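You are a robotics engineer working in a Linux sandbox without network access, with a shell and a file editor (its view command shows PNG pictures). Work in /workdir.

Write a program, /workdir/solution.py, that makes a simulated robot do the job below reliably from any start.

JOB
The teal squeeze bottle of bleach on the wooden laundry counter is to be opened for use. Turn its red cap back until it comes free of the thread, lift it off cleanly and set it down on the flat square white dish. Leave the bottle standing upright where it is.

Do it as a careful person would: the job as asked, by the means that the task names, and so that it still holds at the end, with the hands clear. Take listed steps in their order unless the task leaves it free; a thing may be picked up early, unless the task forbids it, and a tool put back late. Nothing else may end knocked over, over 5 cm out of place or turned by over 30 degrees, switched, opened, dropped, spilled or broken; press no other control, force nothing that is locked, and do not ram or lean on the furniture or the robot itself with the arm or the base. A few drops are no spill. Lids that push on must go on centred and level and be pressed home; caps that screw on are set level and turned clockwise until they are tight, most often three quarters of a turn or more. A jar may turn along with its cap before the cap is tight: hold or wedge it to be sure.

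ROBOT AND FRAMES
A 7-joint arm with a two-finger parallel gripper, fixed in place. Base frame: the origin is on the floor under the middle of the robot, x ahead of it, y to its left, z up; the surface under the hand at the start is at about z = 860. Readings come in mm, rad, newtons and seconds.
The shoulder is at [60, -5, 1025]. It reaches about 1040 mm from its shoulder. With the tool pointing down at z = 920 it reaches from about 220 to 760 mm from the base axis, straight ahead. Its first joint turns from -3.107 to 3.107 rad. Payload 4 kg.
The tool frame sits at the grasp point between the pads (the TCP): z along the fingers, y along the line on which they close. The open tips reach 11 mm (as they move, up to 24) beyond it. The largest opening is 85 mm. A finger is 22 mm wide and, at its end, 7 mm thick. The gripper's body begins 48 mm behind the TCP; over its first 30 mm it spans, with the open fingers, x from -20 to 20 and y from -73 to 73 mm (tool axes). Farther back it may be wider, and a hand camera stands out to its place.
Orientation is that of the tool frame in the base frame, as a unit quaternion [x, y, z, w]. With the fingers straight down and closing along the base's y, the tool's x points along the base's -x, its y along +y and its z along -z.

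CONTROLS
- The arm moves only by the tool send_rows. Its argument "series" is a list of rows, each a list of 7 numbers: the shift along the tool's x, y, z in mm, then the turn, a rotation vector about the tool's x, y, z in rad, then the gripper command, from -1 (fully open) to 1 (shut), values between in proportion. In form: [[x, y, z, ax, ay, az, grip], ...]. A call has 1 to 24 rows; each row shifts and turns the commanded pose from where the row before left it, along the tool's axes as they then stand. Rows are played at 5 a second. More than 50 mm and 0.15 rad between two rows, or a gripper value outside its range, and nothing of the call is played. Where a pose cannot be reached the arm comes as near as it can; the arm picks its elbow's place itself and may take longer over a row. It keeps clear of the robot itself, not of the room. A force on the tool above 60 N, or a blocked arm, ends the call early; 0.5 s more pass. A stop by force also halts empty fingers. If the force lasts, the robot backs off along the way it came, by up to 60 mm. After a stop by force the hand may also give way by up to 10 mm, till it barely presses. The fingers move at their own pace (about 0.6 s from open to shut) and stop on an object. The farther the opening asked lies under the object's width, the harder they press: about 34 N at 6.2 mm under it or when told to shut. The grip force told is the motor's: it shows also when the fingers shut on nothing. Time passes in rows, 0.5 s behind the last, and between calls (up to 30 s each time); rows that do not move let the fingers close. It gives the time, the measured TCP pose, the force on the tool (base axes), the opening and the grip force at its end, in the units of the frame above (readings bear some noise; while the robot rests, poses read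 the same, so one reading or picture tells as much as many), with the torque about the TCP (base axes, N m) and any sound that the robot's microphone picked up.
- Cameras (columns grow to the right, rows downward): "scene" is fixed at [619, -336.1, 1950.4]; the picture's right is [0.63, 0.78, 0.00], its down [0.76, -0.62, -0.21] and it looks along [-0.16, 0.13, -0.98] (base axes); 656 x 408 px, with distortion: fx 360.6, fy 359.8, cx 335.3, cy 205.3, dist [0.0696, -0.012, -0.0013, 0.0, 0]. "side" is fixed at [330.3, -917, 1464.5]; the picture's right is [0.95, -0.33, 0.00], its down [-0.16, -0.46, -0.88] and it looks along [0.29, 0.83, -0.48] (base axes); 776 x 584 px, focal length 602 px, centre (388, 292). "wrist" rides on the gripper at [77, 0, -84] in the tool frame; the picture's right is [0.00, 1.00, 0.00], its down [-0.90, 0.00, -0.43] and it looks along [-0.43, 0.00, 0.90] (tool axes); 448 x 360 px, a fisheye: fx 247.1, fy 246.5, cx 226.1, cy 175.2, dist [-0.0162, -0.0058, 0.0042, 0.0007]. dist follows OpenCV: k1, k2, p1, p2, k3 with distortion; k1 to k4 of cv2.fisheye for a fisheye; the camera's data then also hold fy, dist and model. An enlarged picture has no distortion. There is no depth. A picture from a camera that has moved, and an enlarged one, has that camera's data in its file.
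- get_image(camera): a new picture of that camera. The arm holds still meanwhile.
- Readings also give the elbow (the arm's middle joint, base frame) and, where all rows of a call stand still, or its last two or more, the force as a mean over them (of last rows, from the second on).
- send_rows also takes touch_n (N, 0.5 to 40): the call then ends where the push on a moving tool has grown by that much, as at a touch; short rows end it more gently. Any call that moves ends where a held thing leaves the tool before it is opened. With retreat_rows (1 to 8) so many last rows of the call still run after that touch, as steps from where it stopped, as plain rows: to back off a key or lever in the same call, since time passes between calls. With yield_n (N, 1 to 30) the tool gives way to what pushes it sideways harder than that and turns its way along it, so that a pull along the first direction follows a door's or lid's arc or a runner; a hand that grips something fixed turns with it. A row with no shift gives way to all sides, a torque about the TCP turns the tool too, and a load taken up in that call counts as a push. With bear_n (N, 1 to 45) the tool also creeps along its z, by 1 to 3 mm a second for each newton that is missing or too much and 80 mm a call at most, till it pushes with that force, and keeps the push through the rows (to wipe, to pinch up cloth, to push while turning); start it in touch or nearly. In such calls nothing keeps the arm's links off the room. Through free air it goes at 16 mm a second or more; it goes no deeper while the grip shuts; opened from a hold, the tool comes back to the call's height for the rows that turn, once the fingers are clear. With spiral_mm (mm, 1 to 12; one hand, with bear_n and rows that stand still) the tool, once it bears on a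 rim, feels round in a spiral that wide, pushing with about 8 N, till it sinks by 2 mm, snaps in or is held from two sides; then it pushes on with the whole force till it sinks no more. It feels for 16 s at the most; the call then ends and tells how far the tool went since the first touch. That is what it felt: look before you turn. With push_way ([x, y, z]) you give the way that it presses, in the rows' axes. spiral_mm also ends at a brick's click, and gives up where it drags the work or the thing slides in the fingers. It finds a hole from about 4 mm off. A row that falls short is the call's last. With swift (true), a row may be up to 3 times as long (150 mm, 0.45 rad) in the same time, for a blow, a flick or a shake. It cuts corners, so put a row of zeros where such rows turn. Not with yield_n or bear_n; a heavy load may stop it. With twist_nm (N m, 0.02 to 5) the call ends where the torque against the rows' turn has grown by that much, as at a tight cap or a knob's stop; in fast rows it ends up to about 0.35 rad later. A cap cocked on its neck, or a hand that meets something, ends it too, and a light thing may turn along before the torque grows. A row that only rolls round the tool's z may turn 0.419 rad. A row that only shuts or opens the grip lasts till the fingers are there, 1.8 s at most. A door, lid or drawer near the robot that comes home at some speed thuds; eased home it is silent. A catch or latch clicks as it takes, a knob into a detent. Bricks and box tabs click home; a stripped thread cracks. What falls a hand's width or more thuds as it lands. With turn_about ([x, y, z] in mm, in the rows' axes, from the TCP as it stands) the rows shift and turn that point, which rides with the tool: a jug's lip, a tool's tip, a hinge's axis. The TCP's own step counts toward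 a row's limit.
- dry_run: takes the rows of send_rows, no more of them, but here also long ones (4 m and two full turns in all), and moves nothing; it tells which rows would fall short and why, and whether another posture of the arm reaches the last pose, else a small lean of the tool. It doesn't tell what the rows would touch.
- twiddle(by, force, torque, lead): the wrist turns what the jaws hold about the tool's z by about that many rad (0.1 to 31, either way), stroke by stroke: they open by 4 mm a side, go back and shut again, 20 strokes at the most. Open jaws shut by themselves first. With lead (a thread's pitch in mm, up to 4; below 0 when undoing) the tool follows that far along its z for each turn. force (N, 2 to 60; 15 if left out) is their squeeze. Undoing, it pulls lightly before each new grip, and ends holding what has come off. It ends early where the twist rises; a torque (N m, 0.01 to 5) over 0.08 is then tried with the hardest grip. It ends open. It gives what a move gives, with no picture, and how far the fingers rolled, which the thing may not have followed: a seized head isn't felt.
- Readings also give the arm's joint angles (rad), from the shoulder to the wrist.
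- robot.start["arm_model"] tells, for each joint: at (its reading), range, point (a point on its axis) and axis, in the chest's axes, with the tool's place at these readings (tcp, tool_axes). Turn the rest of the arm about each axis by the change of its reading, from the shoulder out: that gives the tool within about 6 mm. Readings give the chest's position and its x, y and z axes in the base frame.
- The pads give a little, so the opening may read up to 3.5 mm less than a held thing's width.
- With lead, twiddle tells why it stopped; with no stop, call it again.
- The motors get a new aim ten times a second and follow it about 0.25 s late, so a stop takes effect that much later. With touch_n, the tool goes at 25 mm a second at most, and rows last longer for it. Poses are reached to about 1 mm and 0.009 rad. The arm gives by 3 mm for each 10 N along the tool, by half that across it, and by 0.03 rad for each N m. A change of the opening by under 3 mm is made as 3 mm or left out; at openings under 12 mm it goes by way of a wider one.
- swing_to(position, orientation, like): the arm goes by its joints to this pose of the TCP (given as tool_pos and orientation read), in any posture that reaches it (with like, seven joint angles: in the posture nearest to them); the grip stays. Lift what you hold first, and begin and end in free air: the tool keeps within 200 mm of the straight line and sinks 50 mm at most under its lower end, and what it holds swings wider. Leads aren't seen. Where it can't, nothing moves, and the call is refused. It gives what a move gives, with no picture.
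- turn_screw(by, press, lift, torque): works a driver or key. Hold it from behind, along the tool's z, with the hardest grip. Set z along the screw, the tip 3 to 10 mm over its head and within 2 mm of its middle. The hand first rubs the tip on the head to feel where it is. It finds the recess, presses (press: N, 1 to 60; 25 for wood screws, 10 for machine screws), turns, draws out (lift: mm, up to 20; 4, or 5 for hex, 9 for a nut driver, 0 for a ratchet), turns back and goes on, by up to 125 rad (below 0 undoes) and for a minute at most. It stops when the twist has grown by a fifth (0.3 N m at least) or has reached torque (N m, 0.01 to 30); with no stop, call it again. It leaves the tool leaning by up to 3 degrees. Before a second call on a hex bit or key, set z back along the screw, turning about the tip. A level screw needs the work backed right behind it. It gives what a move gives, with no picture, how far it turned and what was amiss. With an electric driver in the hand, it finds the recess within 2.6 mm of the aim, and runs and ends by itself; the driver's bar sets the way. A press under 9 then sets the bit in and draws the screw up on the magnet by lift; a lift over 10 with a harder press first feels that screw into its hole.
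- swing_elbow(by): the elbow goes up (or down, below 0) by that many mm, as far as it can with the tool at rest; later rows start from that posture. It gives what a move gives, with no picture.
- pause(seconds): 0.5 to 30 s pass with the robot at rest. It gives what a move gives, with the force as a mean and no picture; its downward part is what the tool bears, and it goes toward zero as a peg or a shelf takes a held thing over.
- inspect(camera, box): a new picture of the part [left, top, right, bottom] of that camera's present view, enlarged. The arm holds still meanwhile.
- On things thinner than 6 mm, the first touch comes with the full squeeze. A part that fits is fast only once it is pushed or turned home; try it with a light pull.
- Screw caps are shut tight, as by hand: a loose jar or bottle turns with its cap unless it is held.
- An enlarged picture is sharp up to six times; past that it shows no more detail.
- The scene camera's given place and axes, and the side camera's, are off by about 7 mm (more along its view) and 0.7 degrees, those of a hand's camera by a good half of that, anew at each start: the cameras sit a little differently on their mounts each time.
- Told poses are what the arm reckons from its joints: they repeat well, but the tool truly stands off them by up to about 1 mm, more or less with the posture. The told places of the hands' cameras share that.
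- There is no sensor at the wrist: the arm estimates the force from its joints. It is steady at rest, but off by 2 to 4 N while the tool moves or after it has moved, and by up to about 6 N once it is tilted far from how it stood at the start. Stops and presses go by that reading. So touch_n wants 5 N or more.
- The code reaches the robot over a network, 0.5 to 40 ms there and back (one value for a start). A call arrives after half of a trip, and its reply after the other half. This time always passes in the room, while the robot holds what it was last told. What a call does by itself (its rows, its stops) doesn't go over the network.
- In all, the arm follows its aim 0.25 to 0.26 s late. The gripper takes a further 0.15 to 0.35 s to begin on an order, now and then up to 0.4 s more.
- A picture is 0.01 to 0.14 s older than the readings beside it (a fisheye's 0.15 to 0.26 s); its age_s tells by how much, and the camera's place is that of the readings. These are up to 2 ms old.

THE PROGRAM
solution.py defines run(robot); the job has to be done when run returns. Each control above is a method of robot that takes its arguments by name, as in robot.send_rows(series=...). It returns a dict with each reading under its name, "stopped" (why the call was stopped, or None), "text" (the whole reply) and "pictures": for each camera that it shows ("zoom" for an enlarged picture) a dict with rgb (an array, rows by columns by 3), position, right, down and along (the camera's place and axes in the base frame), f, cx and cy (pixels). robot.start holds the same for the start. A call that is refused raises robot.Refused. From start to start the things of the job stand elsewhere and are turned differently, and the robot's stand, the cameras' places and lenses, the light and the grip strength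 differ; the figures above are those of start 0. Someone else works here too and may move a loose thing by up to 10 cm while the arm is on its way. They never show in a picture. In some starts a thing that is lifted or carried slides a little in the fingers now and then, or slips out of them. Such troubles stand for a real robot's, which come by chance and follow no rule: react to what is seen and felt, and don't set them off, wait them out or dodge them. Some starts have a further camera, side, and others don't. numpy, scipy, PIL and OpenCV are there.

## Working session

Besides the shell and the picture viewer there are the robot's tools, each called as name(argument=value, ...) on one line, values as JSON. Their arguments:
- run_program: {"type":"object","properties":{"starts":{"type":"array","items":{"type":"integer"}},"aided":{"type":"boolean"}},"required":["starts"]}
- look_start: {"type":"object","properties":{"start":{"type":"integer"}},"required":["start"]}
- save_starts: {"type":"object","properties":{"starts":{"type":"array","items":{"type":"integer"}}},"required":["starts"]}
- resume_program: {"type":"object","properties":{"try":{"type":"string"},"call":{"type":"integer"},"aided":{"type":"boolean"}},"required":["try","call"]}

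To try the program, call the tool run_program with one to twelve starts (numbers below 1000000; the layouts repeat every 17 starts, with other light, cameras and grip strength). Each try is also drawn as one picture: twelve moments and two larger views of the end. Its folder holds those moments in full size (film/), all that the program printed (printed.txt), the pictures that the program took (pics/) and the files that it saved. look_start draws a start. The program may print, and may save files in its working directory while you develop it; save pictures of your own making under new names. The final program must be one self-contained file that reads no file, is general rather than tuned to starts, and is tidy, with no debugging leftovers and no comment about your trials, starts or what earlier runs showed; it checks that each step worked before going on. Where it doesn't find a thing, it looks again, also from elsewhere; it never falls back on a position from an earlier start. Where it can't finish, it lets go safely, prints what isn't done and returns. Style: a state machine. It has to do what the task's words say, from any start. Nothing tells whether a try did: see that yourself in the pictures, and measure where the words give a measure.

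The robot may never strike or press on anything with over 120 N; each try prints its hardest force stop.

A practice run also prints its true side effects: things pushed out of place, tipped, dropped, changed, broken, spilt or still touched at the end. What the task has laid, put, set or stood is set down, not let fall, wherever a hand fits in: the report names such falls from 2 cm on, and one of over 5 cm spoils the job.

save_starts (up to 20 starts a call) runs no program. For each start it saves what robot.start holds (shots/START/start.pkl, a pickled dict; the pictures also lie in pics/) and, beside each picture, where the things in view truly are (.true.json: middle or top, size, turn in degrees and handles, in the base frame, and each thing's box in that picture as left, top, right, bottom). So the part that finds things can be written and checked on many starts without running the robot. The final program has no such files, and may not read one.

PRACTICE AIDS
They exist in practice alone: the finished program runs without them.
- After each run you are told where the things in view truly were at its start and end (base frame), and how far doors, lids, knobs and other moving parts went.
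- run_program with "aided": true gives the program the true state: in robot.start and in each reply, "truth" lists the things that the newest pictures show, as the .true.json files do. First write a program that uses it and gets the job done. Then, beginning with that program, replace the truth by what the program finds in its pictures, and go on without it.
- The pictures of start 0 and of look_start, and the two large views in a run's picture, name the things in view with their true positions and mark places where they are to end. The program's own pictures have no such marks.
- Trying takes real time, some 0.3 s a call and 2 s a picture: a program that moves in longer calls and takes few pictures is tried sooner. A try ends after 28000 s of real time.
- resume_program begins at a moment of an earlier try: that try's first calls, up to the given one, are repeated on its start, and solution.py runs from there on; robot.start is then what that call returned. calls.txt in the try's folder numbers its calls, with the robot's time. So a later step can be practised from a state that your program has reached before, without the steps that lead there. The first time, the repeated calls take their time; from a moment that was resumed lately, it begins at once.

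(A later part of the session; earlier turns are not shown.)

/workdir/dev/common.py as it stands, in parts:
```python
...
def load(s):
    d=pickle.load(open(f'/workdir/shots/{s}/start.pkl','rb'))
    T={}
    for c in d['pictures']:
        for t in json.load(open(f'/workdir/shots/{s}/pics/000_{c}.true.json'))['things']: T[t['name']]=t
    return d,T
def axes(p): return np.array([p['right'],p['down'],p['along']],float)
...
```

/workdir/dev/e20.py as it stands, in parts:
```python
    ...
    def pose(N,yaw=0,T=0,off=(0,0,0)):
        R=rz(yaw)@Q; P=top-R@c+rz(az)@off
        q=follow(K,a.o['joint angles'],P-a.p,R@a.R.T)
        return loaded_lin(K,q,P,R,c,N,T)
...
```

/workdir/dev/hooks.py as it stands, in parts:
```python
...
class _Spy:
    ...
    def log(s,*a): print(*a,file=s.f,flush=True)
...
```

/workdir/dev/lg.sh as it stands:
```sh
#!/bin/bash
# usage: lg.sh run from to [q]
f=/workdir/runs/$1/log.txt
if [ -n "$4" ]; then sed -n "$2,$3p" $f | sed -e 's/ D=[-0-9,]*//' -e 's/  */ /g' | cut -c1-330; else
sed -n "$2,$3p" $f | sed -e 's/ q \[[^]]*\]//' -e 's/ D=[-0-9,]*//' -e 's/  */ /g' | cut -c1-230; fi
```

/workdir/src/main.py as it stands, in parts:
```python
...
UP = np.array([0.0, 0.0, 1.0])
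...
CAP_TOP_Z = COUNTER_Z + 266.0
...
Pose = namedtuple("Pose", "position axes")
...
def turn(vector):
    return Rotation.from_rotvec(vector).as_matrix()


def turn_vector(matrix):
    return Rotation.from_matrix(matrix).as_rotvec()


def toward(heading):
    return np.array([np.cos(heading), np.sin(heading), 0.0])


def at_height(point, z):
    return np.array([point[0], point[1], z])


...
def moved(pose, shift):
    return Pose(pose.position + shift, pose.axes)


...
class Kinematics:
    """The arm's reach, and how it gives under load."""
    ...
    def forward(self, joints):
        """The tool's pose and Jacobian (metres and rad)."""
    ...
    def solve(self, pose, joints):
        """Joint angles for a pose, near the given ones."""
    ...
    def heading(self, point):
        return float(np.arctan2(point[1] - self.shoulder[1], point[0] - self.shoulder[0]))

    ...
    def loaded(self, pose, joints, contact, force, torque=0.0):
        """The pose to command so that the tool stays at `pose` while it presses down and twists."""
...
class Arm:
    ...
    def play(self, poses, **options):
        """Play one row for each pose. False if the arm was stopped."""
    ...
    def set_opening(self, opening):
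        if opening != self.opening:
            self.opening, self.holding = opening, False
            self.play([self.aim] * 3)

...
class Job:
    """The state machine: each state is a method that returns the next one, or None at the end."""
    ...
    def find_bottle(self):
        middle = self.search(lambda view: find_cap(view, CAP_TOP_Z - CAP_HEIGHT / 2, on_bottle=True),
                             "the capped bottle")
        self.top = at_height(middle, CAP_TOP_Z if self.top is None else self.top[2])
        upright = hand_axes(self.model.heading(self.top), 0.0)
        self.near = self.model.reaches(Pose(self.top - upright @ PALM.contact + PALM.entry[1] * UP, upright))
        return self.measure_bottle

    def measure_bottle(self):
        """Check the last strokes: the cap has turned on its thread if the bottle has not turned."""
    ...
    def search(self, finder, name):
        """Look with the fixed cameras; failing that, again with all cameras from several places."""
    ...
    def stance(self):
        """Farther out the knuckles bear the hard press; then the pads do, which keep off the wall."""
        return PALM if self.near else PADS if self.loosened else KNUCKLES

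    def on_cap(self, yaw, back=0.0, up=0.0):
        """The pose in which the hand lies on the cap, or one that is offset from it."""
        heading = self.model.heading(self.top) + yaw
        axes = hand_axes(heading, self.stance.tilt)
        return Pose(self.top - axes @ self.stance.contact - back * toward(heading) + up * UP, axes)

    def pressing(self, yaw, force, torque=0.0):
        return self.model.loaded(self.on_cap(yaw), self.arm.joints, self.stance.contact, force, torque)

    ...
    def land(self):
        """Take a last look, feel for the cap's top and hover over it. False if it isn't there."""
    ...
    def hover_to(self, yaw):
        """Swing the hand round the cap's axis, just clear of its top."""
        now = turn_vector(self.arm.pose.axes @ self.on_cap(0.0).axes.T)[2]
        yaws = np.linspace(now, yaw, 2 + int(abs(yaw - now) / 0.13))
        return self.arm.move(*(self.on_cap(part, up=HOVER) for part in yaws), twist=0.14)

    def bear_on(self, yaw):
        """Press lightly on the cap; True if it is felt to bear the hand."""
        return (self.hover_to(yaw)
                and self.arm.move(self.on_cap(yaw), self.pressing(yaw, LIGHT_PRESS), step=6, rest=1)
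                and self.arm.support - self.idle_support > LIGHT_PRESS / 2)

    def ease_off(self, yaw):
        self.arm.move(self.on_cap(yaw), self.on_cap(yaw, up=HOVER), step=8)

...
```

```bash
cd /workdir/dev && grep -n "==" ../runs/034_start19/log.txt | tr '\n' ' '; echo; ./lg.sh 034_start19 14 150 | grep -v "get_image\|w=8[45]" | sed -e 's/stopped in row.*/STOP/' | cut -c1-150
```

```text
1:== find_bottle 4:== measure_bottle 13:== loosen 35:== measure_bottle 46:== turn_bottle_back 63:== measure_bottle 75:== turn_bottle_back 92:== measure_bottle 103:== loosen 127:== measure_bottle 139:== unscrew 180:== measure_bottle 192:== pinch_cap 201:== lift_cap 205:== find_dish 208:== aim_at_dish 213:== set_down 225:== verify 
13 send_ 3 t=23.4 [ 378.6 -737.5 1150.7] F [0. 1.1 0.3] w=25.0/0.0 B=392,-769,991 y59 t0 L=392,-769,1112 rel0 t0 
14 send_ 16 t=27.1 [ 403.5 -797.8 1140.2] F [ 0.3 -0.3 1.3] w=25.0/0.0 B=392,-769,991 y59 t0 L=392,-769,1112 rel0 t0 
15 send_ 10 t=29.1 [ 403.4 -797.8 1138.3] F [-0.5 1.2 1.9] w=25.0/0.0 B=392,-769,991 y59 t0 L=392,-769,1112 rel0 t0 STOP
16 send_ 3 t=30.2 [ 403.4 -797.6 1142.4] F [0.5 0.3 1.4] w=25.0/0.1 B=392,-769,991 y59 t0 L=392,-769,1112 rel0 t0 
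17 send_ 5 t=32.6 [ 390. -800.3 1141.9] F [1.3 1.3 0.8] w=25.0/0.1 B=392,-769,991 y59 t0 L=392,-769,1112 rel0 t0 
18 send_ 6 t=34.3 [ 389.5 -800. 1140.3] F [ 1.9 -0.8 23.9] w=25.0/0.1 B=392,-769,992 y59 t0 L=392,-769,1112 rel0 t0 
19 send_ 24 t=40.1 [ 403.7 -798.6 1138.4] F [ 0.1 -3.2 22.4] w=24.6/0.5 B=396,-769,992 y78 t0 L=395,-769,1113 rel5 t0 
20 send_ 24 t=45.5 [ 417.8 -787.3 1136.4] F [ 1.4 0.2 18.5] w=25.0/1.2 B=398,-766,992 y88 t0 L=398,-766,1113 rel19 t0 
21 send_ 4 t=46.8 [ 414.5 -789.6 1141.9] F [ 0. -1. 0.] w=24.6/0.0 B=398,-766,991 y88 t0 L=398,-766,1113 rel18 t0 
22 send_ 7 t=49.9 [ 396.4 -799.6 1143.6] F [ 0.3 -0.5 0.6] w=24.6/0.0 B=398,-766,991 y88 t0 L=398,-766,1113 rel18 t0 
23 send_ 7 t=51.8 [ 397.6 -798.9 1139.5] F [ 0.5 -0.1 21.7] w=24.6/0.3 B=398,-766,991 y88 t0 L=398,-766,1113 rel18 t0 
24 send_ 8 t=53.9 [ 410.4 -794.1 1138.2] F [ 0.5 -4.1 22.1] w=24.6/0.2 B=398,-765,992 y90 t0 L=398,-764,1113 rel42 t0 
25 send_ 5 t=55.4 [ 409.6 -793.8 1142.3] F [ 0.2 -1.6 -0.9] w=24.6/0.0 B=398,-766,991 y90 t0 L=398,-766,1113 rel42 t0 
26 send_ 3 t=56.5 [ 409.5 -793.8 1142.7] F [ 0.1 -1.4 -0.8] w=24.6/0.1 B=398,-766,991 y90 t0 L=398,-766,1113 rel42 t0 
27 send_ 3 t=57.9 [ 404.3 -797.7 1142.6] F [ 0.1 -0.5 1.2] w=24.6/0.1 B=398,-766,991 y90 t0 L=398,-766,1113 rel42 t0 
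28 send_ 8 t=60.0 [ 378. -737.8 1152.2] F [ 0.4 -1.3 1.1] w=24.6/0.1 B=398,-766,991 y90 t0 L=398,-766,1113 rel42 t0 
 -> loosen top [ 391.8 -770.2 1127.6] yaw 58 turn 0 cam [-3.9 1.7 -2.4] loose None dish None idle 1.3 B=398,-766,991 y90 t0 L=398,-766,1113 rel42 t0
== measure_bottle
29 send_ 9 t=62.4 [ 338.8 -646.4 1235.6] F [0.8 0.8 1.1] w=24.6/0.1 B=398,-766,991 y90 t0 L=398,-766,1113 rel42 t0 
30 swing 0 t=65.7 [ 334.4 -636.9 1236.3] F [-0.5 -1.7 0.6] w=24.6/0.0 B=398,-766,991 y90 t0 L=398,-766,1113 rel42 t0 
 -> measure_bottle top [ 397.8 -767. 1127.6] yaw 90 turn 32 cam [-3.6 1.3 -2.3] loose None dish None idle 1.3 B=398,-766,991 y90 t0 L=398,-766,1113 re
== turn_bottle_back
42 send_ 3 t=85.7 [ 383.7 -735.1 1152. ] F [0.3 1.7 1.1] w=23.8/0.1 B=398,-766,991 y90 t0 L=398,-766,1113 rel42 t0 
43 send_ 16 t=89.4 [ 410.2 -794.2 1141.6] F [0.2 0.2 0.4] w=23.8/0.0 B=398,-766,991 y90 t0 L=398,-766,1113 rel42 t0 
44 send_ 10 t=91.4 [ 410.1 -794.2 1138.8] F [-0.3 0.1 1.7] w=23.8/0.0 B=398,-766,991 y90 t0 L=398,-766,1113 rel42 t0 STOP
45 send_ 3 t=92.5 [ 409.9 -795. 1142.9] F [ 1. -0.8 0.5] w=23.8/0.0 B=398,-766,991 y90 t0 L=398,-766,1113 rel42 t0 
46 send_ 4 t=94.0 [ 416.9 -790.5 1141.5] F [ 1.4 -2.1 0.8] w=23.8/0.0 B=398,-766,991 y90 t0 L=398,-766,1113 rel42 t0 
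47 send_ 7 t=95.9 [ 416.4 -790.7 1136.9] F [ 0. -3.4 21.3] w=24.2/0.7 B=398,-766,992 y90 t0 L=398,-766,1113 rel42 t0 
48 send_ 10 t=98.4 [ 399.7 -798.3 1139.7] F [ 0.7 -1.7 21.4] w=23.8/0.1 B=396,-766,991 y84 t0 L=396,-766,1113 rel18 t0 
49 send_ 5 t=99.9 [ 401.6 -797.1 1143.7] F [0.4 0.7 0.7] w=23.8/0.0 B=396,-766,991 y83 t0 L=396,-766,1113 rel19 t0 
50 send_ 3 t=101.0 [ 401.6 -797.1 1143.4] F [0.3 0.7 0.7] w=23.8/0.2 B=396,-766,991 y83 t0 L=396,-766,1113 rel19 t0 
51 send_ 4 t=102.5 [ 410.3 -794.1 1143.1] F [0. 0.5 0.4] w=24.2/0.6 B=396,-766,991 y83 t0 L=396,-766,1113 rel19 t0 
52 send_ 8 t=104.6 [ 383.7 -735.2 1154.5] F [ 0.1 -0.1 0.8] w=23.8/0.0 B=396,-766,991 y83 t0 L=396,-766,1113 rel19 t0 
 -> turn_bottle_back top [ 397.8 -767. 1129.3] yaw 90 turn 32 cam [-3.6 1.3 -2.3] loose None dish None idle 0.4 B=396,-766,991 y83 t0 L=396,-766,1113 
== measure_bottle
53 send_ 9 t=107.0 [ 343.4 -644.4 1235. ] F [-0.2 -0.1 1. ] w=23.8/0.1 B=396,-766,991 y83 t0 L=396,-766,1113 rel19 t0 
54 send_ 3 t=108.1 [ 343.8 -643.5 1236.3] F [ 0.3 -0.1 1.4] w=23.8/0.0 B=396,-766,991 y83 t0 L=396,-766,1113 rel19 t0 
55 swing 0 t=111.3 [ 339.8 -634.6 1235.2] F [ 1.1 -0.8 1. ] w=23.8/0.2 B=396,-766,991 y83 t0 L=396,-766,1113 rel19 t0 
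 -> measure_bottle top [ 396.2 -767.7 1129.3] yaw 84 turn 26 cam [-2.7 1.6 -1.7] loose None dish None idle 0.4 B=396,-766,991 y83 t0 L=396,-766,1113 r
== turn_bottle_back
67 send_ 3 t=131.1 [ 381.3 -735.2 1153.6] F [0.1 0.4 1.1] w=23.8/0.1 B=396,-766,991 y83 t0 L=396,-766,1113 rel19 t0 
68 send_ 16 t=134.8 [ 408.2 -796.3 1143.3] F [-0.6 0.7 1. ] w=23.8/0.0 B=396,-766,991 y83 t0 L=396,-766,1113 rel19 t0 
69 send_ 10 t=136.9 [ 408. -796.3 1138.3] F [-0.1 0.6 3.5] w=23.8/0.1 B=396,-766,991 y83 t0 L=396,-766,1113 rel19 t0 STOP
70 send_ 3 t=138.0 [ 408.2 -795.3 1142.6] F [ 0. -0.3 1.3] w=23.8/0.0 B=396,-766,991 y83 t0 L=396,-766,1113 rel19 t0 
71 send_ 3 t=139.3 [ 414.7 -791.7 1141.9] F [ 0.2 -0.5 -1.1] w=23.8/0.2 B=396,-766,991 y83 t0 L=396,-766,1113 rel19 t0 
72 send_ 7 t=141.2 [ 413.1 -792.6 1136.7] F [ 0.3 -1.2 21.6] w=24.2/0.9 B=396,-766,991 y83 t0 L=396,-766,1113 rel19 t0 
73 send_ 8 t=143.3 [ 400.7 -797.9 1139.3] F [ 1.2 -1.5 22.1] w=23.8/0.0 B=395,-765,991 y69 t0 L=395,-765,1113 rel13 t0 
74 send_ 5 t=144.8 [ 402.4 -797. 1142.5] F [ 0. 0.4 -0.1] w=23.8/0.1 B=395,-765,991 y69 t0 L=395,-765,1113 rel14 t0 
75 send_ 3 t=145.9 [ 402.3 -797.3 1144.2] F [-0.1 -0.3 -0.3] w=23.8/0.1 B=395,-765,991 y69 t0 L=395,-765,1113 rel14 t0 
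76 send_ 3 t=148.1 [ 407.9 -795.9 1143. ] F [-0.4 -1.8 -1.2] w=23.8/0.0 B=395,-765,991 y69 t0 L=395,-765,1113 rel14 t0 
77 send_ 8 t=150.9 [ 382.3 -735.9 1153. ] F [-0.4 0.3 1.5] w=23.8/0.0 B=395,-765,991 y69 t0 L=395,-765,1113 rel14 t0 
 -> turn_bottle_back top [ 396.2 -767.7 1128.7] yaw 84 turn 26 cam [-2.7 1.6 -1.7] loose None dish None idle 1.0 B=395,-765,991 y69 t0 L=395,-765,1113
== measure_bottle
78 send_ 9 t=153.3 [ 342. -644.2 1235.9] F [ 0.6 -0.9 1. ] w=23.8/0.2 B=395,-765,991 y69 t0 L=395,-765,1113 rel14 t0 
79 swing 0 t=156.6 [ 338. -635. 1235.7] F [ 0.1 -0.1 1.3] w=23.8/0.1 B=395,-765,991 y69 t0 L=395,-765,1113 rel14 t0 
 -> measure_bottle top [ 395.1 -766.1 1128.7] yaw 68 turn 10 cam [-3.1 1.5 -1.9] loose None dish None idle 1.0 B=395,-765,991 y69 t0 L=395,-765,1113 r
== loosen
92 send_ 3 t=177.6 [ 380.8 -733.6 1153.7] F [0. 0.6 0.9] w=24.6/0.0 B=395,-765,991 y69 t0 L=395,-765,1113 rel14 t0 
93 send_ 16 t=181.3 [ 407.3 -793.7 1143.2] F [-0.7 0.9 1.7] w=24.6/0.0 B=395,-765,991 y69 t0 L=395,-765,1113 rel14 t0 
94 send_ 10 t=183.7 [ 407.1 -793.5 1138.5] F [-0.5 0.7 2.6] w=24.6/0.2 B=395,-765,991 y69 t0 L=395,-765,1113 rel14 t0 STOP
95 send_ 3 t=184.8 [ 407.6 -793.8 1142.3] F [-0.6 0.4 0.9] w=24.6/0.1 B=395,-765,991 y69 t0 L=395,-765,1113 rel14 t0 
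96 send_ 3 t=185.9 [ 407.5 -793.8 1142.1] F [ 0.4 1. -0.2] w=24.6/0.0 B=395,-765,991 y69 t0 L=395,-765,1113 rel14 t0 
97 send_ 5 t=188.0 [ 394. -796.3 1142.8] F [0.9 0.8 1.2] w=24.6/0.1 B=395,-765,991 y69 t0 L=395,-765,1113 rel14 t0 
98 send_ 6 t=189.7 [ 393.8 -796. 1140.5] F [ 1. -0.2 23.8] w=24.6/0.4 B=395,-765,991 y69 t0 L=395,-765,1113 rel13 t0 
99 send_ 24 t=195.0 [ 404.7 -794.7 1138.6] F [-0.7 -2.7 22.1] w=25.0/0.7 B=395,-765,991 y69 t0 L=395,-765,1113 rel39 t0 
100 send_ 24 t=200.3 [ 416.8 -786.4 1137.6] F [-1.2 -3.9 21.5] w=25.0/1.6 B=395,-765,992 y69 t0 L=395,-765,1113 rel65 t0 
101 send_ 4 t=202.1 [ 417.4 -785.3 1141.9] F [-1.3 -0.4 0.3] w=24.6/0.1 B=395,-765,991 y69 t0 L=395,-765,1113 rel65 t0 
102 send_ 7 t=204.9 [ 399.9 -795.6 1143.3] F [-0.2 0.2 -0.1] w=24.6/0.0 B=395,-765,991 y69 t0 L=395,-765,1113 rel65 t0 
103 send_ 7 t=206.8 [ 399.7 -795.5 1140.5] F [-0.3 -0.9 23.6] w=24.2/0.0 B=395,-765,991 y69 t0 L=395,-765,1113 rel65 t0 
104 send_ 8 t=209.1 [ 411.5 -790.2 1138.6] F [-1.9 -2.3 22.3] w=25.0/1.3 B=395,-765,991 y69 t0 L=395,-765,1113 rel90 t0 
105 send_ 5 t=210.6 [ 412.2 -790.3 1142.5] F [-0.1 0. 0.2] w=24.6/0.0 B=395,-765,991 y69 t0 L=395,-765,1113 rel90 t0 
106 send_ 3 t=211.7 [ 412.2 -790.3 1142.5] F [-0.1 0.1 0.2] w=24.6/0.0 B=395,-765,991 y69 t0 L=395,-765,1113 rel90 t0 
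107 send_ 3 t=213.0 [ 407.5 -793.2 1143.2] F [0.2 0.6 1.9] w=24.6/0.0 B=395,-765,991 y69 t0 L=395,-765,1113 rel90 t0 
108 send_ 8 t=215.1 [ 380.7 -734.5 1153. ] F [ 1.4 -0.5 0.9] w=24.6/0.1 B=395,-765,991 y69 t0 L=395,-765,1113 rel90 t0 
 -> loosen top [ 395.1 -766.1 1128.2] yaw 68 turn 10 cam [-3.1 1.5 -1.9] loose None dish None idle 1.7 B=395,-765,991 y69 t0 L=395,-765,1113 rel90 t0
== measure_bottle
109 send_ 9 t=217.5 [ 342. -643.2 1235.6] F [ 0.4 -0.7 0.8] w=24.6/0.0 B=395,-765,991 y69 t0 L=395,-765,1113 rel90 t0 
110 send_ 3 t=218.6 [ 341. -643.1 1237. ] F [-0.8 0.8 0.4] w=24.6/0.2 B=395,-765,991 y69 t0 L=395,-765,1113 rel90 t0 
111 swing 0 t=221.9 [ 336.5 -633.5 1236. ] F [-0.5 0. 1.1] w=24.6/0.1 B=395,-765,991 y69 t0 L=395,-765,1113 rel90 t0 
 -> measure_bottle top [ 395.3 -766. 1128.2] yaw 68 turn 10 cam [-3.3 1.3 -2. ] loose None dish None idle 1.7 B=395,-765,991 y69 t0 L=395,-765,1113 re
== unscrew
123 send_ 3 t=242.7 [ 379. -727.9 1154.6] F [1. 0.6 1.3] w=14.0/0.1 B=395,-765,991 y69 t0 L=395,-765,1113 rel90 t0 
124 send_ 10 t=245.2 [ 393.6 -762.5 1143.7] F [-0.1 1.2 0.7] w=14.0/0.0 B=395,-765,991 y69 t0 L=395,-765,1113 rel90 t0 
125 send_ 10 t=247.3 [ 393.6 -762.3 1139.9] F [-0.3 0.4 2.6] w=14.0/0.0 B=395,-765,991 y69 t0 L=395,-765,1113 rel90 t0 STOP
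126 send_ 3 t=248.4 [ 393.3 -762.4 1143.3] F [0.2 1.1 0.7] w=14.0/0.1 B=395,-765,991 y69 t0 L=395,-765,1113 rel90 t0 
127 send_ 5 t=250.2 [ 395.3 -761.5 1143.5] F [0.4 1.6 1.1] w=14.0/0.0 B=395,-765,991 y69 t0 L=395,-765,1113 rel90 t0 
128 send_ 7 t=252.1 [ 395.4 -761.2 1140.2] F [ 0.5 0.6 21.1] w=14.0/0.1 B=395,-765,991 y69 t0 L=395,-765,1113 rel90 t0 
129 send_ 14 t=255.4 [ 391.7 -762.2 1139.6] F [-1. 2.1 22.4] w=14.0/0.1 B=395,-765,992 y69 t0 L=396,-765,1114 rel136 t0 
```

```bash
cd /workdir/dev && cat > hs.py <<'E'
import glob,re,sys,numpy as np
for f in sorted(sum([glob.glob(f'/workdir/runs/{a}*/log.txt') for a in sys.argv[1:]],[])):
    o=[];st=None;py=None
    for l in open(f):
        if l.startswith('== '): st=l.split()[1]
        m=re.search(r' y(\S+) t\S+ L=\S+ rel(\S+)',l)
        if not m: continue
        y=float(m[1])
        if st=='loosen' and re.match(r'\d+ send_ 24',l): o.append(f"b{(y-py+180)%360-180:.0f}/c{m[2]}"+('!' if 'stop' in l else ''))
        py=y
    s=int(f.split('/')[-2].split('start')[1]);print(f.split('/')[-2][:3],s,f'L{s%17}',' '.join(o),end=' | ')
E
python hs.py 028 029 03
```

```text
028 0 L0 b5/c20 b0/c45 b0/c79 b0/c105 | 028 5 L5 b1/c25 b0/c50 | 029 1 L1  | 029 10 L10 b3/c23 b0/c48 | 029 11 L11 b1/c24 b0/c50 | 029 12 L12 b0/c25 b0/c51 b0/c120 b0/c145 | 029 13 L13 b0/c26 b0/c52 b0/c228 b0/c254 | 029 14 L14 b0/c26 b0/c51 | 029 2 L2 b0/c26 b0/c51 | 029 4 L4 b9/c17 b0/c43 | 029 6 L6  | 029 7 L7  | 029 8 L8  | 029 9 L9  | 030 1 L1 b0/c25 b0/c50 | 030 10 L10 b1/c25 b0/c50 | 030 15 L15 b0/c25 b0/c51 | 030 16 L16 b1/c25 b0/c50 | 030 23 L6 b1/c24 b0/c50 | 030 3 L3 b12/c14 b1/c38 | 030 30 L13 b5/c21 b0/c46 | 030 7 L7 b2/c24 b0/c50 | 030 8 L8 b3/c23 b0/c48 | 030 9 L9 b1/c25 b0/c50 | 031 17 L0 b12/c14 b0/c39 | 031 18 L1 b0/c25 b0/c51 | 031 19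 L2 b1/c25 b0/c50 b15/c152 b19/c151 | 031 20 L3 b4/c22 b0/c47 | 031 21 L4 b7/c19 b0/c45 | 031 22 L5 b0/c25 b0/c51 | 031 24 L7 b7/c19 b0/c44 b22/c157 b25/c157 b0/c277 b0/c303 b22/c53 b24/c53 | 031 25 L8 b1/c25 b0/c50 | 031 27 L10 b0/c26 b0/c51 | 031 28 L11 b0/c26 b0/c51 | 032 19 L2 b0/c26 b0/c51 | 032 24 L7 b2/c24 b0/c49 | 032 34 L0 b3/c23 b0/c49 | 032 35 L1 b0/c25 b0/c51 | 032 37 L3 b1/c24 b0/c50 | 033 19 L2 b1/c25 b0/c50 | 033 24 L7  | 033 36 L2 b0/c26 b0/c51 | 033 38 L4 b2/c23 b0/c49 | 034 19 L2 b19/c5 b10/c19 b0/c39 b0/c65 | 034 24 L7 b2/c24 b0/c50 | 034 41 L7 b1/c25 b0/c50 | 034 47 L13 b2/c24 b0/c50 | 034 48 L14 b0/c25 b0/c51 | 034 54 L3 b1/c25 b1/c50 | 
```

```bash
cd /workdir/runs && for r in 034_start19 033_start19 034_start54 030_start3 031_start17 029_start4 034_start47 034_start24; do echo $r; awk '/== loosen/{f=1} f&&/send_/{print} /-> loosen/{exit}' $r/log.txt | grep -B3 -A0 "send_ 24" | sed -e 's/ t=[0-9.]* \[[^]]*\]//' -e 's/ w=[^ ]*//' -e 's/ D=.*//' -e 's/ t0 L=[^ ]*//' -e 's/  */ /g'; done; sed -n 103,120p 034_start19/log.txt | grep -B3 "send_ 24" | sed -e 's/ t=[0-9.]* \[[^]]*\]//' -e 's/ w=[^ ]*//' -e 's/ D=.*//' -e 's/ t0 L=[^ ]*//' -e 's/  */ /g'
```

```text
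034_start19
16 send_ 3 F [0.5 0.3 1.4] q [-1.2 0.7 0. 1.3 -0. -0.3 0. ] B=392,-769,991 y59 rel0 t0
17 send_ 5 F [1.3 1.3 0.8] q [-0.5 1.2 1.4 1.2 -1. 0.2 -0.1] B=392,-769,991 y59 rel0 t0
18 send_ 6 F [ 1.9 -0.8 23.9] q [-0.5 1.2 1.4 1.2 -1. 0.2 -0.1] B=392,-769,992 y59 rel0 t0
19 send_ 24 F [ 0.1 -3.2 22.4] q [-1.1 0.7 0.1 1.3 0.1 -0.3 -0.1] B=396,-769,992 y78 rel5 t0
20 send_ 24 F [ 1.4 0.2 18.5] q [-1.7 0.9 -0.7 1.1 1.7 -0.3 -1. ] B=398,-766,992 y88 rel19 t0
033_start19
20 send_ 3 F [0.1 0.1 1.1] q [-1.1 0.7 0.2 1.3 0.1 -0.3 -0.2] B=392,-769,991 y59 rel0 t0
21 send_ 5 F [0.5 1.1 0.9] q [-0.5 1.1 1.3 1.1 -0.6 0.1 -0.4] B=392,-769,991 y59 rel0 t0
22 send_ 6 F [ 1.3 -0.9 23. ] q [-0.5 1.1 1.3 1.1 -0.6 0.1 -0.4] B=392,-769,991 y59 rel0 t0
23 send_ 24 F [ 0.3 -4.1 22.2] q [-1. 0.8 0.2 1.3 0.2 -0.3 -0.4] B=392,-769,992 y60 rel25 t0
24 send_ 24 F [ 1. -3.5 20.7] q [-1.4 0.8 -0.1 1.1 1.4 -0.6 -1.1] B=392,-769,992 y60 rel50 t0
034_start54
18 send_ 3 F [-1.1 1.6 1.1] q [ 0.3 0.7 -0. 1.3 -0. -0.3 0. ] B=841,290,991 y-69 rel0 t0
19 send_ 5 F [-2. 2.4 -1.5] q [ 1.1 1.1 1.4 1.2 -1. 0.2 -0.1] B=841,290,991 y-69 rel0 t0
20 send_ 6 F [ 0.3 3.4 20.4] q [ 1.1 1.1 1.4 1.2 -1. 0.2 -0.1] B=841,290,991 y-69 rel0 t0
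21 send_ 24 F [-1.3 -0.7 19.1] q [ 0.4 0.7 0.1 1.3 0.1 -0.3 -0.1] B=841,290,991 y-68 rel25 t0
22 send_ 24 F [ 1.1 1.5 20.1] q [-0.1 0.9 -0.6 1.1 1.6 -0.4 -1. ] B=841,290,991 y-67 rel50 t0
030_start3
15 send_ 3 F [-1.7 0. 2.8] q [ 0.3 0.7 -0. 1.3 -0. -0.3 0. ] B=841,290,991 y-69 rel0 t0
16 send_ 5 F [-0.7 1.9 3.2] q [ 1.1 1.2 1.4 1.2 -1. 0.2 -0.1] B=841,290,991 y-69 rel0 t0
17 send_ 6 F [ 0.3 1.6 23.3] q [ 1.1 1.2 1.4 1.2 -1. 0.2 -0.1] B=841,290,991 y-69 rel0 t0
18 send_ 24 F [ 1. 1.7 21.6] q [ 0.4 0.7 0.1 1.3 0.1 -0.3 -0.1] B=842,290,992 y-57 rel14 t0
19 send_ 24 F [ 1.6 0. 20.6] q [-0.1 0.9 -0.6 1.1 1.6 -0.4 -1. ] B=841,290,992 y-56 rel38 t0
031_start17
15 send_ 3 F [-2.3 -2.2 -0.5] q [-0.4 0.6 0. 1.6 0. -0.5 -0. ] B=744,-331,991 y-45 rel0 t0
16 send_ 5 F [ 0.2 -1.8 -1. ] q [ 0.4 0.9 1.2 1.5 -0.9 -0.1 0.1] B=744,-331,991 y-45 rel0 t0
17 send_ 6 F [ 2.5 -3.3 19.5] q [ 0.4 0.9 1.1 1.5 -1. -0.1 0.1] B=744,-331,991 y-45 rel0 t0
18 send_ 24 F [ 1.9 -4.6 22.3] q [-0.3 0.6 0.3 1.6 0.2 -0.5 -0.3] B=745,-329,992 y-33 rel14 t0
19 send_ 24 F [ 1.7 -4.7 20.6] q [-0.7 0.7 -0. 1.5 1.1 -0.7 -0.9] B=745,-329,992 y-33 rel39 t0
029_start4
20 send_ 3 F [1. 2. 0.3] q [ 0.5 0.6 0.1 1.6 0. -0.5 -0.1] B=732,341,991 y74 rel0 t0
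21 send_ 5 F [ 2.7 3.8 -0.8] q [ 1.3 0.9 1.2 1.5 -1. -0.1 0.1] B=732,341,991 y74 rel0 t0
22 send_ 6 F [ 3.1 2.7 22.3] q [ 1.3 0.9 1.2 1.5 -1. -0.1 0.1] B=732,341,991 y74 rel0 t0
23 send_ 24 F [ 4.5 4.3 21.6] q [ 0.7 0.6 0.3 1.7 0.2 -0.5 -0.3] B=733,343,991 y83 rel17 t0
24 send_ 24 F [ 3.5 2.5 24.5] q [ 0.2 0.7 -0. 1.5 1.1 -0.8 -0.9] B=733,342,992 y83 rel43 t0
034_start47
17 send_ 3 F [-0.7 0.9 -2.1] q [-0.6 0.4 0.1 1.9 0.1 -0.6 -0.1] B=570,-445,991 y-126 rel0 t0
18 send_ 5 F [ 0.8 -0.6 -1.7] q [ 0.2 0.7 1. 1.8 -1. -0.4 0.3] B=570,-445,991 y-126 rel0 t0
19 send_ 5 F [ 0.1 -1.7 18.8] q [ 0.2 0.7 0.9 1.8 -1. -0.4 0.3] B=570,-445,991 y-126 rel0 t0
20 send_ 24 F [-0.4 0.8 18.8] q [-0.4 0.5 0.4 1.9 0.2 -0.6 -0.3] B=570,-444,991 y-124 rel24 t0
21 send_ 24 F [ 1.3 -1.7 18.3] q [-0.8 0.5 0.2 1.8 1. -0.9 -0.8] B=570,-444,992 y-124 rel50 t0
034_start24
17 send_ 3 F [-2.5 -1.4 -2.8] q [ 0.6 0.4 -0. 2. -0. -0.7 0. ] B=577,374,991 y-127 rel0 t0
18 send_ 5 F [-1.5 -2. -2.4] q [ 1.3 0.5 0.6 1.9 -1. -0.6 0.5] B=577,374,991 y-127 rel0 t0
19 send_ 5 F [-0.2 -0.4 17.6] q [ 1.3 0.5 0.6 1.9 -1. -0.7 0.5] B=577,374,991 y-127 rel0 t0
20 send_ 24 F [-1.8 -1.1 19.1] q [ 0.8 0.4 0.3 2. 0.1 -0.7 -0.2] B=576,374,991 y-125 rel24 t0
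21 send_ 24 F [ 0. 1.1 19.1] q [ 0.4 0.4 0.1 1.9 1.1 -0.9 -0.7] B=576,374,991 y-125 rel50 t0
96 send_ 3 F [ 0.4 1. -0.2] q [-1.2 0.7 0. 1.3 0. -0.3 -0. ] B=395,-765,991 y69 rel14 t0
97 send_ 5 F [0.9 0.8 1.2] q [-0.5 1.1 1.4 1.2 -0.9 0.2 -0.2] B=395,-765,991 y69 rel14 t0
98 send_ 6 F [ 1. -0.2 23.8] q [-0.4 1.1 1.4 1.2 -0.9 0.2 -0.2] B=395,-765,991 y69 rel13 t0
99 send_ 24 F [-0.7 -2.7 22.1] q [-1.1 0.7 0.1 1.3 0.1 -0.3 -0.2] B=395,-765,991 y69 rel39 t0
100 send_ 24 F [-1.2 -3.9 21.5] q [-1.6 0.9 -0.5 1.1 1.6 -0.4 -1.1] B=395,-765,992 y69 rel65 t0
```

```bash
cd /workdir/dev && cat > t8.py <<'E'
import sys,pickle,time;sys.path.insert(0,'/workdir/src')
from main import *
np.set_printoptions(precision=1,suppress=True,linewidth=200)
for s,top,Q in ((19,(392,-769),[(0,[-1.2,.7,0,1.3,0,-.3,0]),(-.45,[-.5,1.2,1.4,1.2,-1,.2,-.1]),(0,[-1.1,.7,.1,1.3,.1,-.3,-.1]),(.45,[-1.7,.9,-.7,1.1,1.7,-.3,-1])]),
   (17,(744,-331),[(0,[-.4,.6,0,1.6,0,-.5,0]),(-.45,[.4,.9,1.15,1.5,-.95,-.1,.1]),(0,[-.3,.6,.3,1.6,.2,-.5,-.3]),(.45,[-.7,.7,0,1.5,1.1,-.7,-.9])]),
   (47,(570,-445),[(0,[-.6,.4,.1,1.9,.1,-.6,-.1]),(-.45,[.2,.7,.95,1.8,-1,-.4,.3]),(0,[-.4,.5,.4,1.9,.2,-.6,-.3]),(.45,[-.8,.5,.2,1.8,1,-.9,-.8])])):
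    class R: start=pickle.load(open(f'/workdir/shots/{s}/start.pkl','rb'))
    j=Job(R);m=j.model;j.top=at_height(top,CAP_TOP_Z);j.near=False;prev=None
    def sag(y,q):
        p=j.on_cap(y);l=m.loaded(p,q,j.stance.contact,55,0.4);c=j.stance.contact
        return turn(-m.heading(j.top)*UP)@(l.position+l.axes@c-p.position-p.axes@c),np.degrees(turn(-m.heading(j.top)*UP)@turn_vector(l.axes@p.axes.T))
    for y,q in Q:
        q=m.solve(j.on_cap(y),np.array(q,float))
        print(s,y,'true',q,*sag(y,q))
        if prev is not None:
            a=m.solve(j.on_cap(y),prev[1]);b=prev[1]
            for yy in np.linspace(prev[0],y,20): b=m.solve(j.on_cap(yy),b)
            print('     jump',a,*sag(y,a),'\n     path',b,*sag(y,b))
        prev=(y,q)
E
python t8.py
```

```text
19 0 true [-1.2  0.7 -0.   1.3  0.  -0.3  0. ] [ -1.   -0.1 -76.1] [-0.   3.   0.7]
19 -0.45 true [-0.4  1.2  1.4  1.2 -1.   0.2 -0.1] [  1.5   2.5 -57.5] [-0.9  1.3  0.5]
     jump [-0.4  1.3  1.6  1.2 -1.3  0.3  0. ] [  3.    3.5 -56.6] [-0.9  1.2  0.8] 
     path [-0.4  1.2  1.5  1.2 -1.1  0.2 -0.1] [  2.    2.9 -57.2] [-0.9  1.3  0.6]
19 0 true [-1.1  0.7  0.1  1.3  0.1 -0.3 -0.1] [ -1.   -0.5 -75.9] [-0.1  3.   0.6]
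     jump [-1.2  0.7  0.   1.3  0.  -0.3 -0. ] [ -1.   -0.2 -76.1] [-0.   3.   0.7] 
     path [-1.2  0.7 -0.   1.3  0.  -0.3 -0. ] [ -1.   -0.1 -76.1] [-0.   3.   0.7]
19 0.45 true [-1.7  0.9 -0.7  1.1  1.7 -0.3 -1.1] [  1.1  -3.5 -64.1] [1.3 1.7 0.6]
     jump [-1.7  1.  -0.8  1.1  1.9 -0.3 -1.1] [  1.3  -3.1 -62.1] [1.3 1.4 0.6] 
     path [-1.8  1.3 -1.6  1.1  1.4  0.3 -0. ] [  4.   -2.3 -58.1] [0.8 1.3 0.7]
17 0 true [-0.4  0.6  0.   1.6  0.  -0.5 -0. ] [ -2.5  -0.1 -66.8] [-0.   2.6  0.7]
17 -0.45 true [ 0.4  0.9  1.2  1.5 -1.  -0.1  0.1] [ -1.9   4.8 -50.8] [-1.2  1.3  0.8]
     jump [ 0.2  0.7  0.7  1.5 -1.2 -0.4  0.6] [ -1.7   6.  -54.4] [-1.5  1.5  1.2] 
     path [ 0.2  0.7  0.7  1.5 -1.2 -0.4  0.6] [ -1.7   6.  -54.6] [-1.5  1.6  1.2]
17 0 true [-0.3  0.6  0.3  1.6  0.2 -0.5 -0.3] [ -2.4   0.3 -65.1] [-0.4  2.4  0.5]
     jump [-0.3  0.6  0.2  1.6  0.1 -0.5 -0.2] [ -2.5   0.2 -65.7] [-0.3  2.5  0.5] 
     path [-0.3  0.6  0.2  1.6  0.1 -0.5 -0.2] [ -2.4   0.2 -65.7] [-0.3  2.5  0.5]
17 0.45 true [-0.7  0.7 -0.   1.5  1.1 -0.7 -0.9] [ -0.2  -3.8 -61.2] [1.3 2.  0.2]
     jump [-0.8  0.7 -0.1  1.5  1.2 -0.7 -0.8] [ -0.5  -4.4 -60.4] [1.4 2.  0.2] 
     path [-0.7  0.7 -0.1  1.5  1.2 -0.7 -0.9] [ -0.4  -4.1 -60.8] [1.4 2.  0.2]
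47 0 true [-0.6  0.4  0.1  1.9  0.1 -0.6 -0.1] [ -3.5   0.4 -57.5] [-0.2  2.2  0.7]
47 -0.45 true [ 0.2  0.7  1.   1.8 -1.  -0.4  0.3] [ -4.    5.4 -42.8] [-1.5  1.   1.1]
     jump [-0.1  0.6  0.6  1.8 -1.1 -0.6  0.5] [ -3.2   5.  -46.6] [-1.7  1.3  1.2] 
     path [-0.1  0.6  0.5  1.8 -1.1 -0.6  0.5] [ -3.2   5.  -46.8] [-1.7  1.3  1.2]
47 0 true [-0.4  0.5  0.4  1.9  0.2 -0.6 -0.3] [ -3.7   1.4 -55. ] [-0.6  2.   0.6]
     jump [-0.4  0.4  0.4  1.9  0.2 -0.6 -0.3] [ -3.6   1.2 -55.4] [-0.6  2.   0.6] 
     path [-0.4  0.4  0.4  1.9  0.2 -0.6 -0.3] [ -3.6   1.2 -55.5] [-0.5  2.   0.6]
47 0.45 true [-0.8  0.5  0.2  1.8  1.  -0.9 -0.8] [ -0.9  -1.4 -52.9] [1.3 1.8 0.3]
     jump [-0.9  0.5  0.2  1.8  1.1 -0.9 -0.8] [ -1.   -1.7 -52.8] [1.3 1.8 0.3] 
     path [-0.8  0.5  0.2  1.8  1.  -0.9 -0.8] [ -1.   -1.4 -52.9] [1.3 1.8 0.3]
```

```bash
cd /workdir/dev && cp ../src/main.py main_v3.py && cat > e21.py <<'E'

def _loaded_fk(self, pose, joints, contact, force, torque=0.0):
    push, along = -force * UP, pose.axes[:, 2]
    moment = np.cross(pose.axes @ contact / 1000, push) + torque * UP
    q = self.solve(pose, joints); here, J = self.forward(q)
    bent = self.forward(q + J.T @ np.r_[push, moment] / self.JOINT_STIFFNESS)[0]
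    give = self.GIVE_ACROSS * push + (self.GIVE_ALONG - self.GIVE_ACROSS) * (push @ along) * along
    return Pose(pose.position + bent.position - here.position + give, turn(self.GIVE_TURN * moment) @ bent.axes @ here.axes.T @ pose.axes)
_loaded_lin = Kinematics.loaded
def run(robot):
    global KNUCKLES
    K0=KNUCKLES
    spy=_Spy(robot); j=Job(spy); spy.state='x'
    j.find_bottle(); j.measure_bottle(); assert j.land()
    def st():
        b,l=spy.T['thick bleach bottle'],spy.T['lid']
        return np.array(b['centre'],float),b['yaw'],(l['yaw']-b['yaw']+90)%360-90
    off=j.top-st()[0]; off[2]=0
    def stroke(a,b,F,rad=0):
        j.top=at_height(st()[0]+off,j.top[2]); p0,y0,r0=st()
        j.bear_on(a); sh=rad*toward(j.model.heading(j.top))/55
        P=lambda y,f,t=0: moved(j.pressing(y,f,t),sh*f)
        n=max(3,int(abs(b-a)/0.0375)+1)
        poses=[P(a,max(20,p*F)) for p in (.6,.8,.92,.98,1,1)]+[P(y,F,.4*np.sign(b-a)) for y in [*np.linspace(a,b,n),b]]+[P(b,max(20,f)) for f in (.75*F,.5*F,20,20)]
        ok=j.arm.play(poses); j.ease_off(b); p1,y1,r1=st()
        return (y1-y0+180)%360-180,r1-r0,ok
    def setv(fk=0,tilt=81,op=24,cz=-28):
        global KNUCKLES
        Kinematics.loaded=_loaded_fk if fk else _loaded_lin
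        KNUCKLES=K0._replace(tilt=np.radians(tilt),opening=op); j.hover_to(0.0); j.arm.set_opening(op)
    for v in VARIANTS:
        setv()
        for _ in range(4):
            r=st()[2]
            if r<=1: break
            a=min(np.radians(r+1),.45); stroke(a/2,-a/2,55)
        v=dict(v); o=f"{v} rel0={st()[2]:.0f}:"; y=v.pop('y',-.1); rad=v.pop('rad',0); setv(**v)
        for F in (25,30,35,40,45,50,55):
            db,dr,ok=stroke(y,y+.2,F,rad); o+=f" {F}:b{db:.0f}/c{dr:.0f}"+('' if ok else '!')
            if dr>db: break
        print(o)
VARIANTS=[dict(y=-.45),dict(),dict(y=-.45),dict(fk=1),dict(fk=1,y=-.45),dict(rad=3),dict(tilt=79),dict(tilt=83),dict(y=.15),dict()]
E
cat ../src/main.py hooks.py e21.py > ../solution.py
```

```text
(no output)
```

run_program(starts=[19,17,3], aided=true)

```text
start 19: the program ran to its end; ended at 654 s after 320 calls; force stops 0; side effects: bleach was pushed out of place; picture: runs/035_start19/film.png
truly, at the start (base frame, mm): thick bleach bottle middle [392.0, -769.0, 991.0], turned 59.0 degrees; tablet dish middle [74.0, -543.0, 864.0], turned -19.0 degrees; spin dryer crank middle [300.0, -627.0, 1013.0], turned to 0.0 degrees (shut 0.0, open 360.0)
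truly, at the end (base frame, mm): thick bleach bottle middle [399.0, -726.0, 991.0], turned 157.0 degrees; tablet dish middle [74.0, -543.0, 864.0], turned -19.0 degrees; lid middle [399.0, -726.0, 1113.0], turned 172.0 degrees; spin dryer crank middle [300.0, -627.0, 1013.0], turned to 0.0 degrees (shut 0.0, open 360.0); spin dryer lid middle [163.0, -772.0, 1014.0], turned to -0.0 degrees (shut 0.0, open 95.0); spin dryer basket middle [166.0, -774.0, 932.0], turned to 0.0 degrees (shut 0.0, open 360.0); hand spa plug middle [724.0, -496.0, 1090.0], turned -132.0 degrees; hand spa cord middle [696.0, -485.0, 927.0]
truly, parts that move: spin dryer crank turns from 0 (shut) to 360 (open) degrees: 0 at the start, 0 to 0 on the way, 0 at the end; spin dryer lid turns from 0 (shut) to 95 (open) degrees: -0 at the start, -0 to -0 on the way, -0 at the end; spin dryer basket turns from 0 (shut) to 360 (open) degrees: 0 at the start, 0 to 0 on the way, 0 at the end
{'y': -0.45} rel0=0: 25:b10/c0 30:b10/c0 35:b9/c2 40:b9/c1 45:b11/c1 50:b0/c11
{} rel0=1: 25:b8/c-1 30:b9/c1 35:b12/c-1 40:b7/c3 45:b4/c6
{'y': -0.45} rel0=0: 25:b7/c0 30:b5/c1 35:b7/c0 40:b2/c7
{'fk': 1} rel0=0: 25:b6/c0 30:b8/c0 35:b9/c1 40:b8/c0 45:b10/c1 50:b11/c0 55:b9/c2
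{'fk': 1, 'y': -0.45} rel0=0: 25:b8/c0 30:b10/c0 35:b9/c2 40:b12/c-1 45:b11/c1 50:b10/c1 55:b9/c2
{'rad': 3} rel0=1: 25:b7/c1 30:b10/c-1 35:b9/c0 40:b9/c1 45:b7/c4 50:b2/c9
{'tilt': 79} rel0=0: 25:b7/c0 30:b3/c0 35:b7/c0 40:b6/c2 45:b0/c10
{'tilt': 83} rel0=0: 25:b6/c0 30:b6/c0 35:b9/c0 40:b10/c1 45:b10/c0 50:b11/c0 55:b8/c3
{'y': 0.15} rel0=0: 25:b5/c0 30:b10/c0 35:b10/c1 40:b9/c1 45:b9/c1 50:b9/c2 55:b0/c11
{} rel0=0: 25:b8/c0 30:b11/c0 35:b11/c0 40:b11/c1 45:b8/c3 50:b0/c11

start 17: the program ran to its end; ended at 723 s after 358 calls; force stops 0; side effects: bleach was pushed out of place; picture: runs/035_start17/film.png
truly, at the start (base frame, mm): thick bleach bottle middle [744.0, -331.0, 991.0], turned -45.0 degrees; tablet dish middle [322.0, -342.0, 864.0], turned 3.0 degrees; spin dryer crank middle [599.0, -304.0, 1013.0], turned to 0.0 degrees (shut 0.0, open 360.0)
truly, at the end (base frame, mm): thick bleach bottle middle [676.0, -305.0, 991.0], turned 168.0 degrees; tablet dish middle [322.0, -342.0, 864.0], turned 3.0 degrees; lid middle [676.0, -305.0, 1113.0], turned 173.0 degrees; spin dryer crank middle [599.0, -304.0, 1013.0], turned to 0.0 degrees (shut 0.0, open 360.0); spin dryer lid middle [577.0, -502.0, 1014.0], turned to -0.0 degrees (shut 0.0, open 95.0); spin dryer basket middle [581.0, -502.0, 932.0], turned to 0.0 degrees (shut 0.0, open 360.0); hand spa plug middle [861.0, 54.0, 1090.0], turned -95.0 degrees; hand spa middle [615.0, 7.0, 915.0], turned -95.0 degrees; hand spa cord middle [831.0, 46.0, 927.0]
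truly, parts that move: spin dryer crank turns from 0 (shut) to 360 (open) degrees: 0 at the start, 0 to 0 on the way, 0 at the end; spin dryer lid turns from 0 (shut) to 95 (open) degrees: -0 at the start, -0 to -0 on the way, -0 at the end; spin dryer basket turns from 0 (shut) to 360 (open) degrees: 0 at the start, 0 to 0 on the way, 0 at the end
{'y': -0.45} rel0=0: 25:b11/c0 30:b10/c1 35:b12/c-1 40:b10/c1 45:b6/c5 50:b1/c11
{} rel0=0: 25:b9/c1 30:b11/c0 35:b11/c0 40:b9/c1 45:b8/c3 50:b1/c10
{'y': -0.45} rel0=0: 25:b10/c0 30:b9/c1 35:b10/c1 40:b8/c2 45:b7/c4 50:b1/c11
{'fk': 1} rel0=0: 25:b9/c0 30:b10/c0 35:b11/c0 40:b11/c0 45:b10/c1 50:b11/c1 55:b10/c1
{'fk': 1, 'y': -0.45} rel0=0: 25:b9/c0 30:b11/c0 35:b11/c0 40:b10/c1 45:b10/c2 50:b7/c4 55:b7/c4
{'rad': 3} rel0=0: 25:b8/c0 30:b10/c0 35:b8/c1 40:b10/c0 45:b10/c1 50:b8/c3 55:b9/c2
{'tilt': 79} rel0=0: 25:b8/c0 30:b9/c0 35:b10/c0 40:b10/c1 45:b11/c0 50:b8/c3 55:b8/c4
{'tilt': 83} rel0=1: 25:b9/c0 30:b9/c0 35:b10/c1 40:b10/c0 45:b9/c0 50:b11/c-1 55:b11/c1
{'y': 0.15} rel0=0: 25:b5/c1 30:b9/c-1 35:b10/c0 40:b9/c1 45:b10/c1 50:b7/c4 55:b1/c10
{} rel0=0: 25:b8/c0 30:b10/c0 35:b10/c0 40:b11/c0 45:b10/c1 50:b10/c2 55:b9/c2

start 3: the program ran to its end; ended at 752 s after 361 calls; force stops 0; side effects: bleach was pushed out of place; picture: runs/035_start3/film.png
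truly, at the start (base frame, mm): thick bleach bottle middle [841.0, 290.0, 991.0], turned -69.0 degrees; tablet dish middle [601.0, 109.0, 864.0], turned 83.0 degrees
truly, at the end (base frame, mm): thick bleach bottle middle [790.0, 317.0, 991.0], turned 111.0 degrees; tablet dish middle [601.0, 109.0, 864.0], turned 83.0 degrees; lid middle [790.0, 317.0, 1113.0], turned 124.0 degrees; spin dryer crank middle [716.0, 243.0, 1013.0], turned to 0.0 degrees (shut 0.0, open 360.0); spin dryer lid middle [841.0, 88.0, 1014.0], turned to -0.0 degrees (shut 0.0, open 95.0); spin dryer basket middle [845.0, 90.0, 932.0], turned to 0.0 degrees (shut 0.0, open 360.0); hand spa plug middle [646.0, 681.0, 1090.0], turned -50.0 degrees; hand spa middle [507.0, 473.0, 915.0], turned -50.0 degrees; hand spa cord middle [630.0, 654.0, 927.0]
truly, parts that move: spin dryer crank turns from 0 (shut) to 360 (open) degrees: 0 at the start, 0 to 0 on the way, 0 at the end; spin dryer lid turns from 0 (shut) to 95 (open) degrees: -0 at the start, -0 to -0 on the way, -0 at the end; spin dryer basket turns from 0 (shut) to 360 (open) degrees: 0 at the start, 0 to 0 on the way, 0 at the end
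{'y': -0.45} rel0=0: 25:b11/c0 30:b11/c0 35:b11/c1 40:b11/c0 45:b11/c0 50:b8/c3 55:b7/c4
{} rel0=0: 25:b7/c0 30:b10/c0 35:b10/c0 40:b11/c0 45:b9/c2 50:b6/c5 55:b0/c11
{'y': -0.45} rel0=0: 25:b8/c0 30:b8/c0 35:b10/c1 40:b8/c2 45:b6/c5 50:b3/c9
{'fk': 1} rel0=0: 25:b7/c1 30:b10/c-1 35:b10/c0 40:b11/c1 45:b8/c2 50:b10/c2 55:b11/c0
{'fk': 1, 'y': -0.45} rel0=0: 25:b11/c1 30:b11/c0 35:b11/c0 40:b12/c0 45:b11/c0 50:b11/c0 55:b11/c1
{'rad': 3} rel0=0: 25:b11/c0 30:b10/c0 35:b10/c0 40:b10/c1 45:b10/c1 50:b7/c4 55:b2/c9
{'tilt': 79} rel0=0: 25:b7/c1 30:b9/c0 35:b10/c1 40:b9/c2 45:b2/c9
{'tilt': 83} rel0=0: 25:b7/c0 30:b11/c0 35:b11/c0 40:b10/c1 45:b11/c-1 50:b7/c3 55:b7/c4
{'y': 0.15} rel0=1: 25:b10/c-1 30:b10/c1 35:b11/c0 40:b10/c1 45:b11/c0 50:b5/c6
{} rel0=0: 25:b10/c1 30:b12/c-1 35:b10/c1 40:b10/c1 45:b9/c2 50:b2/c9
```

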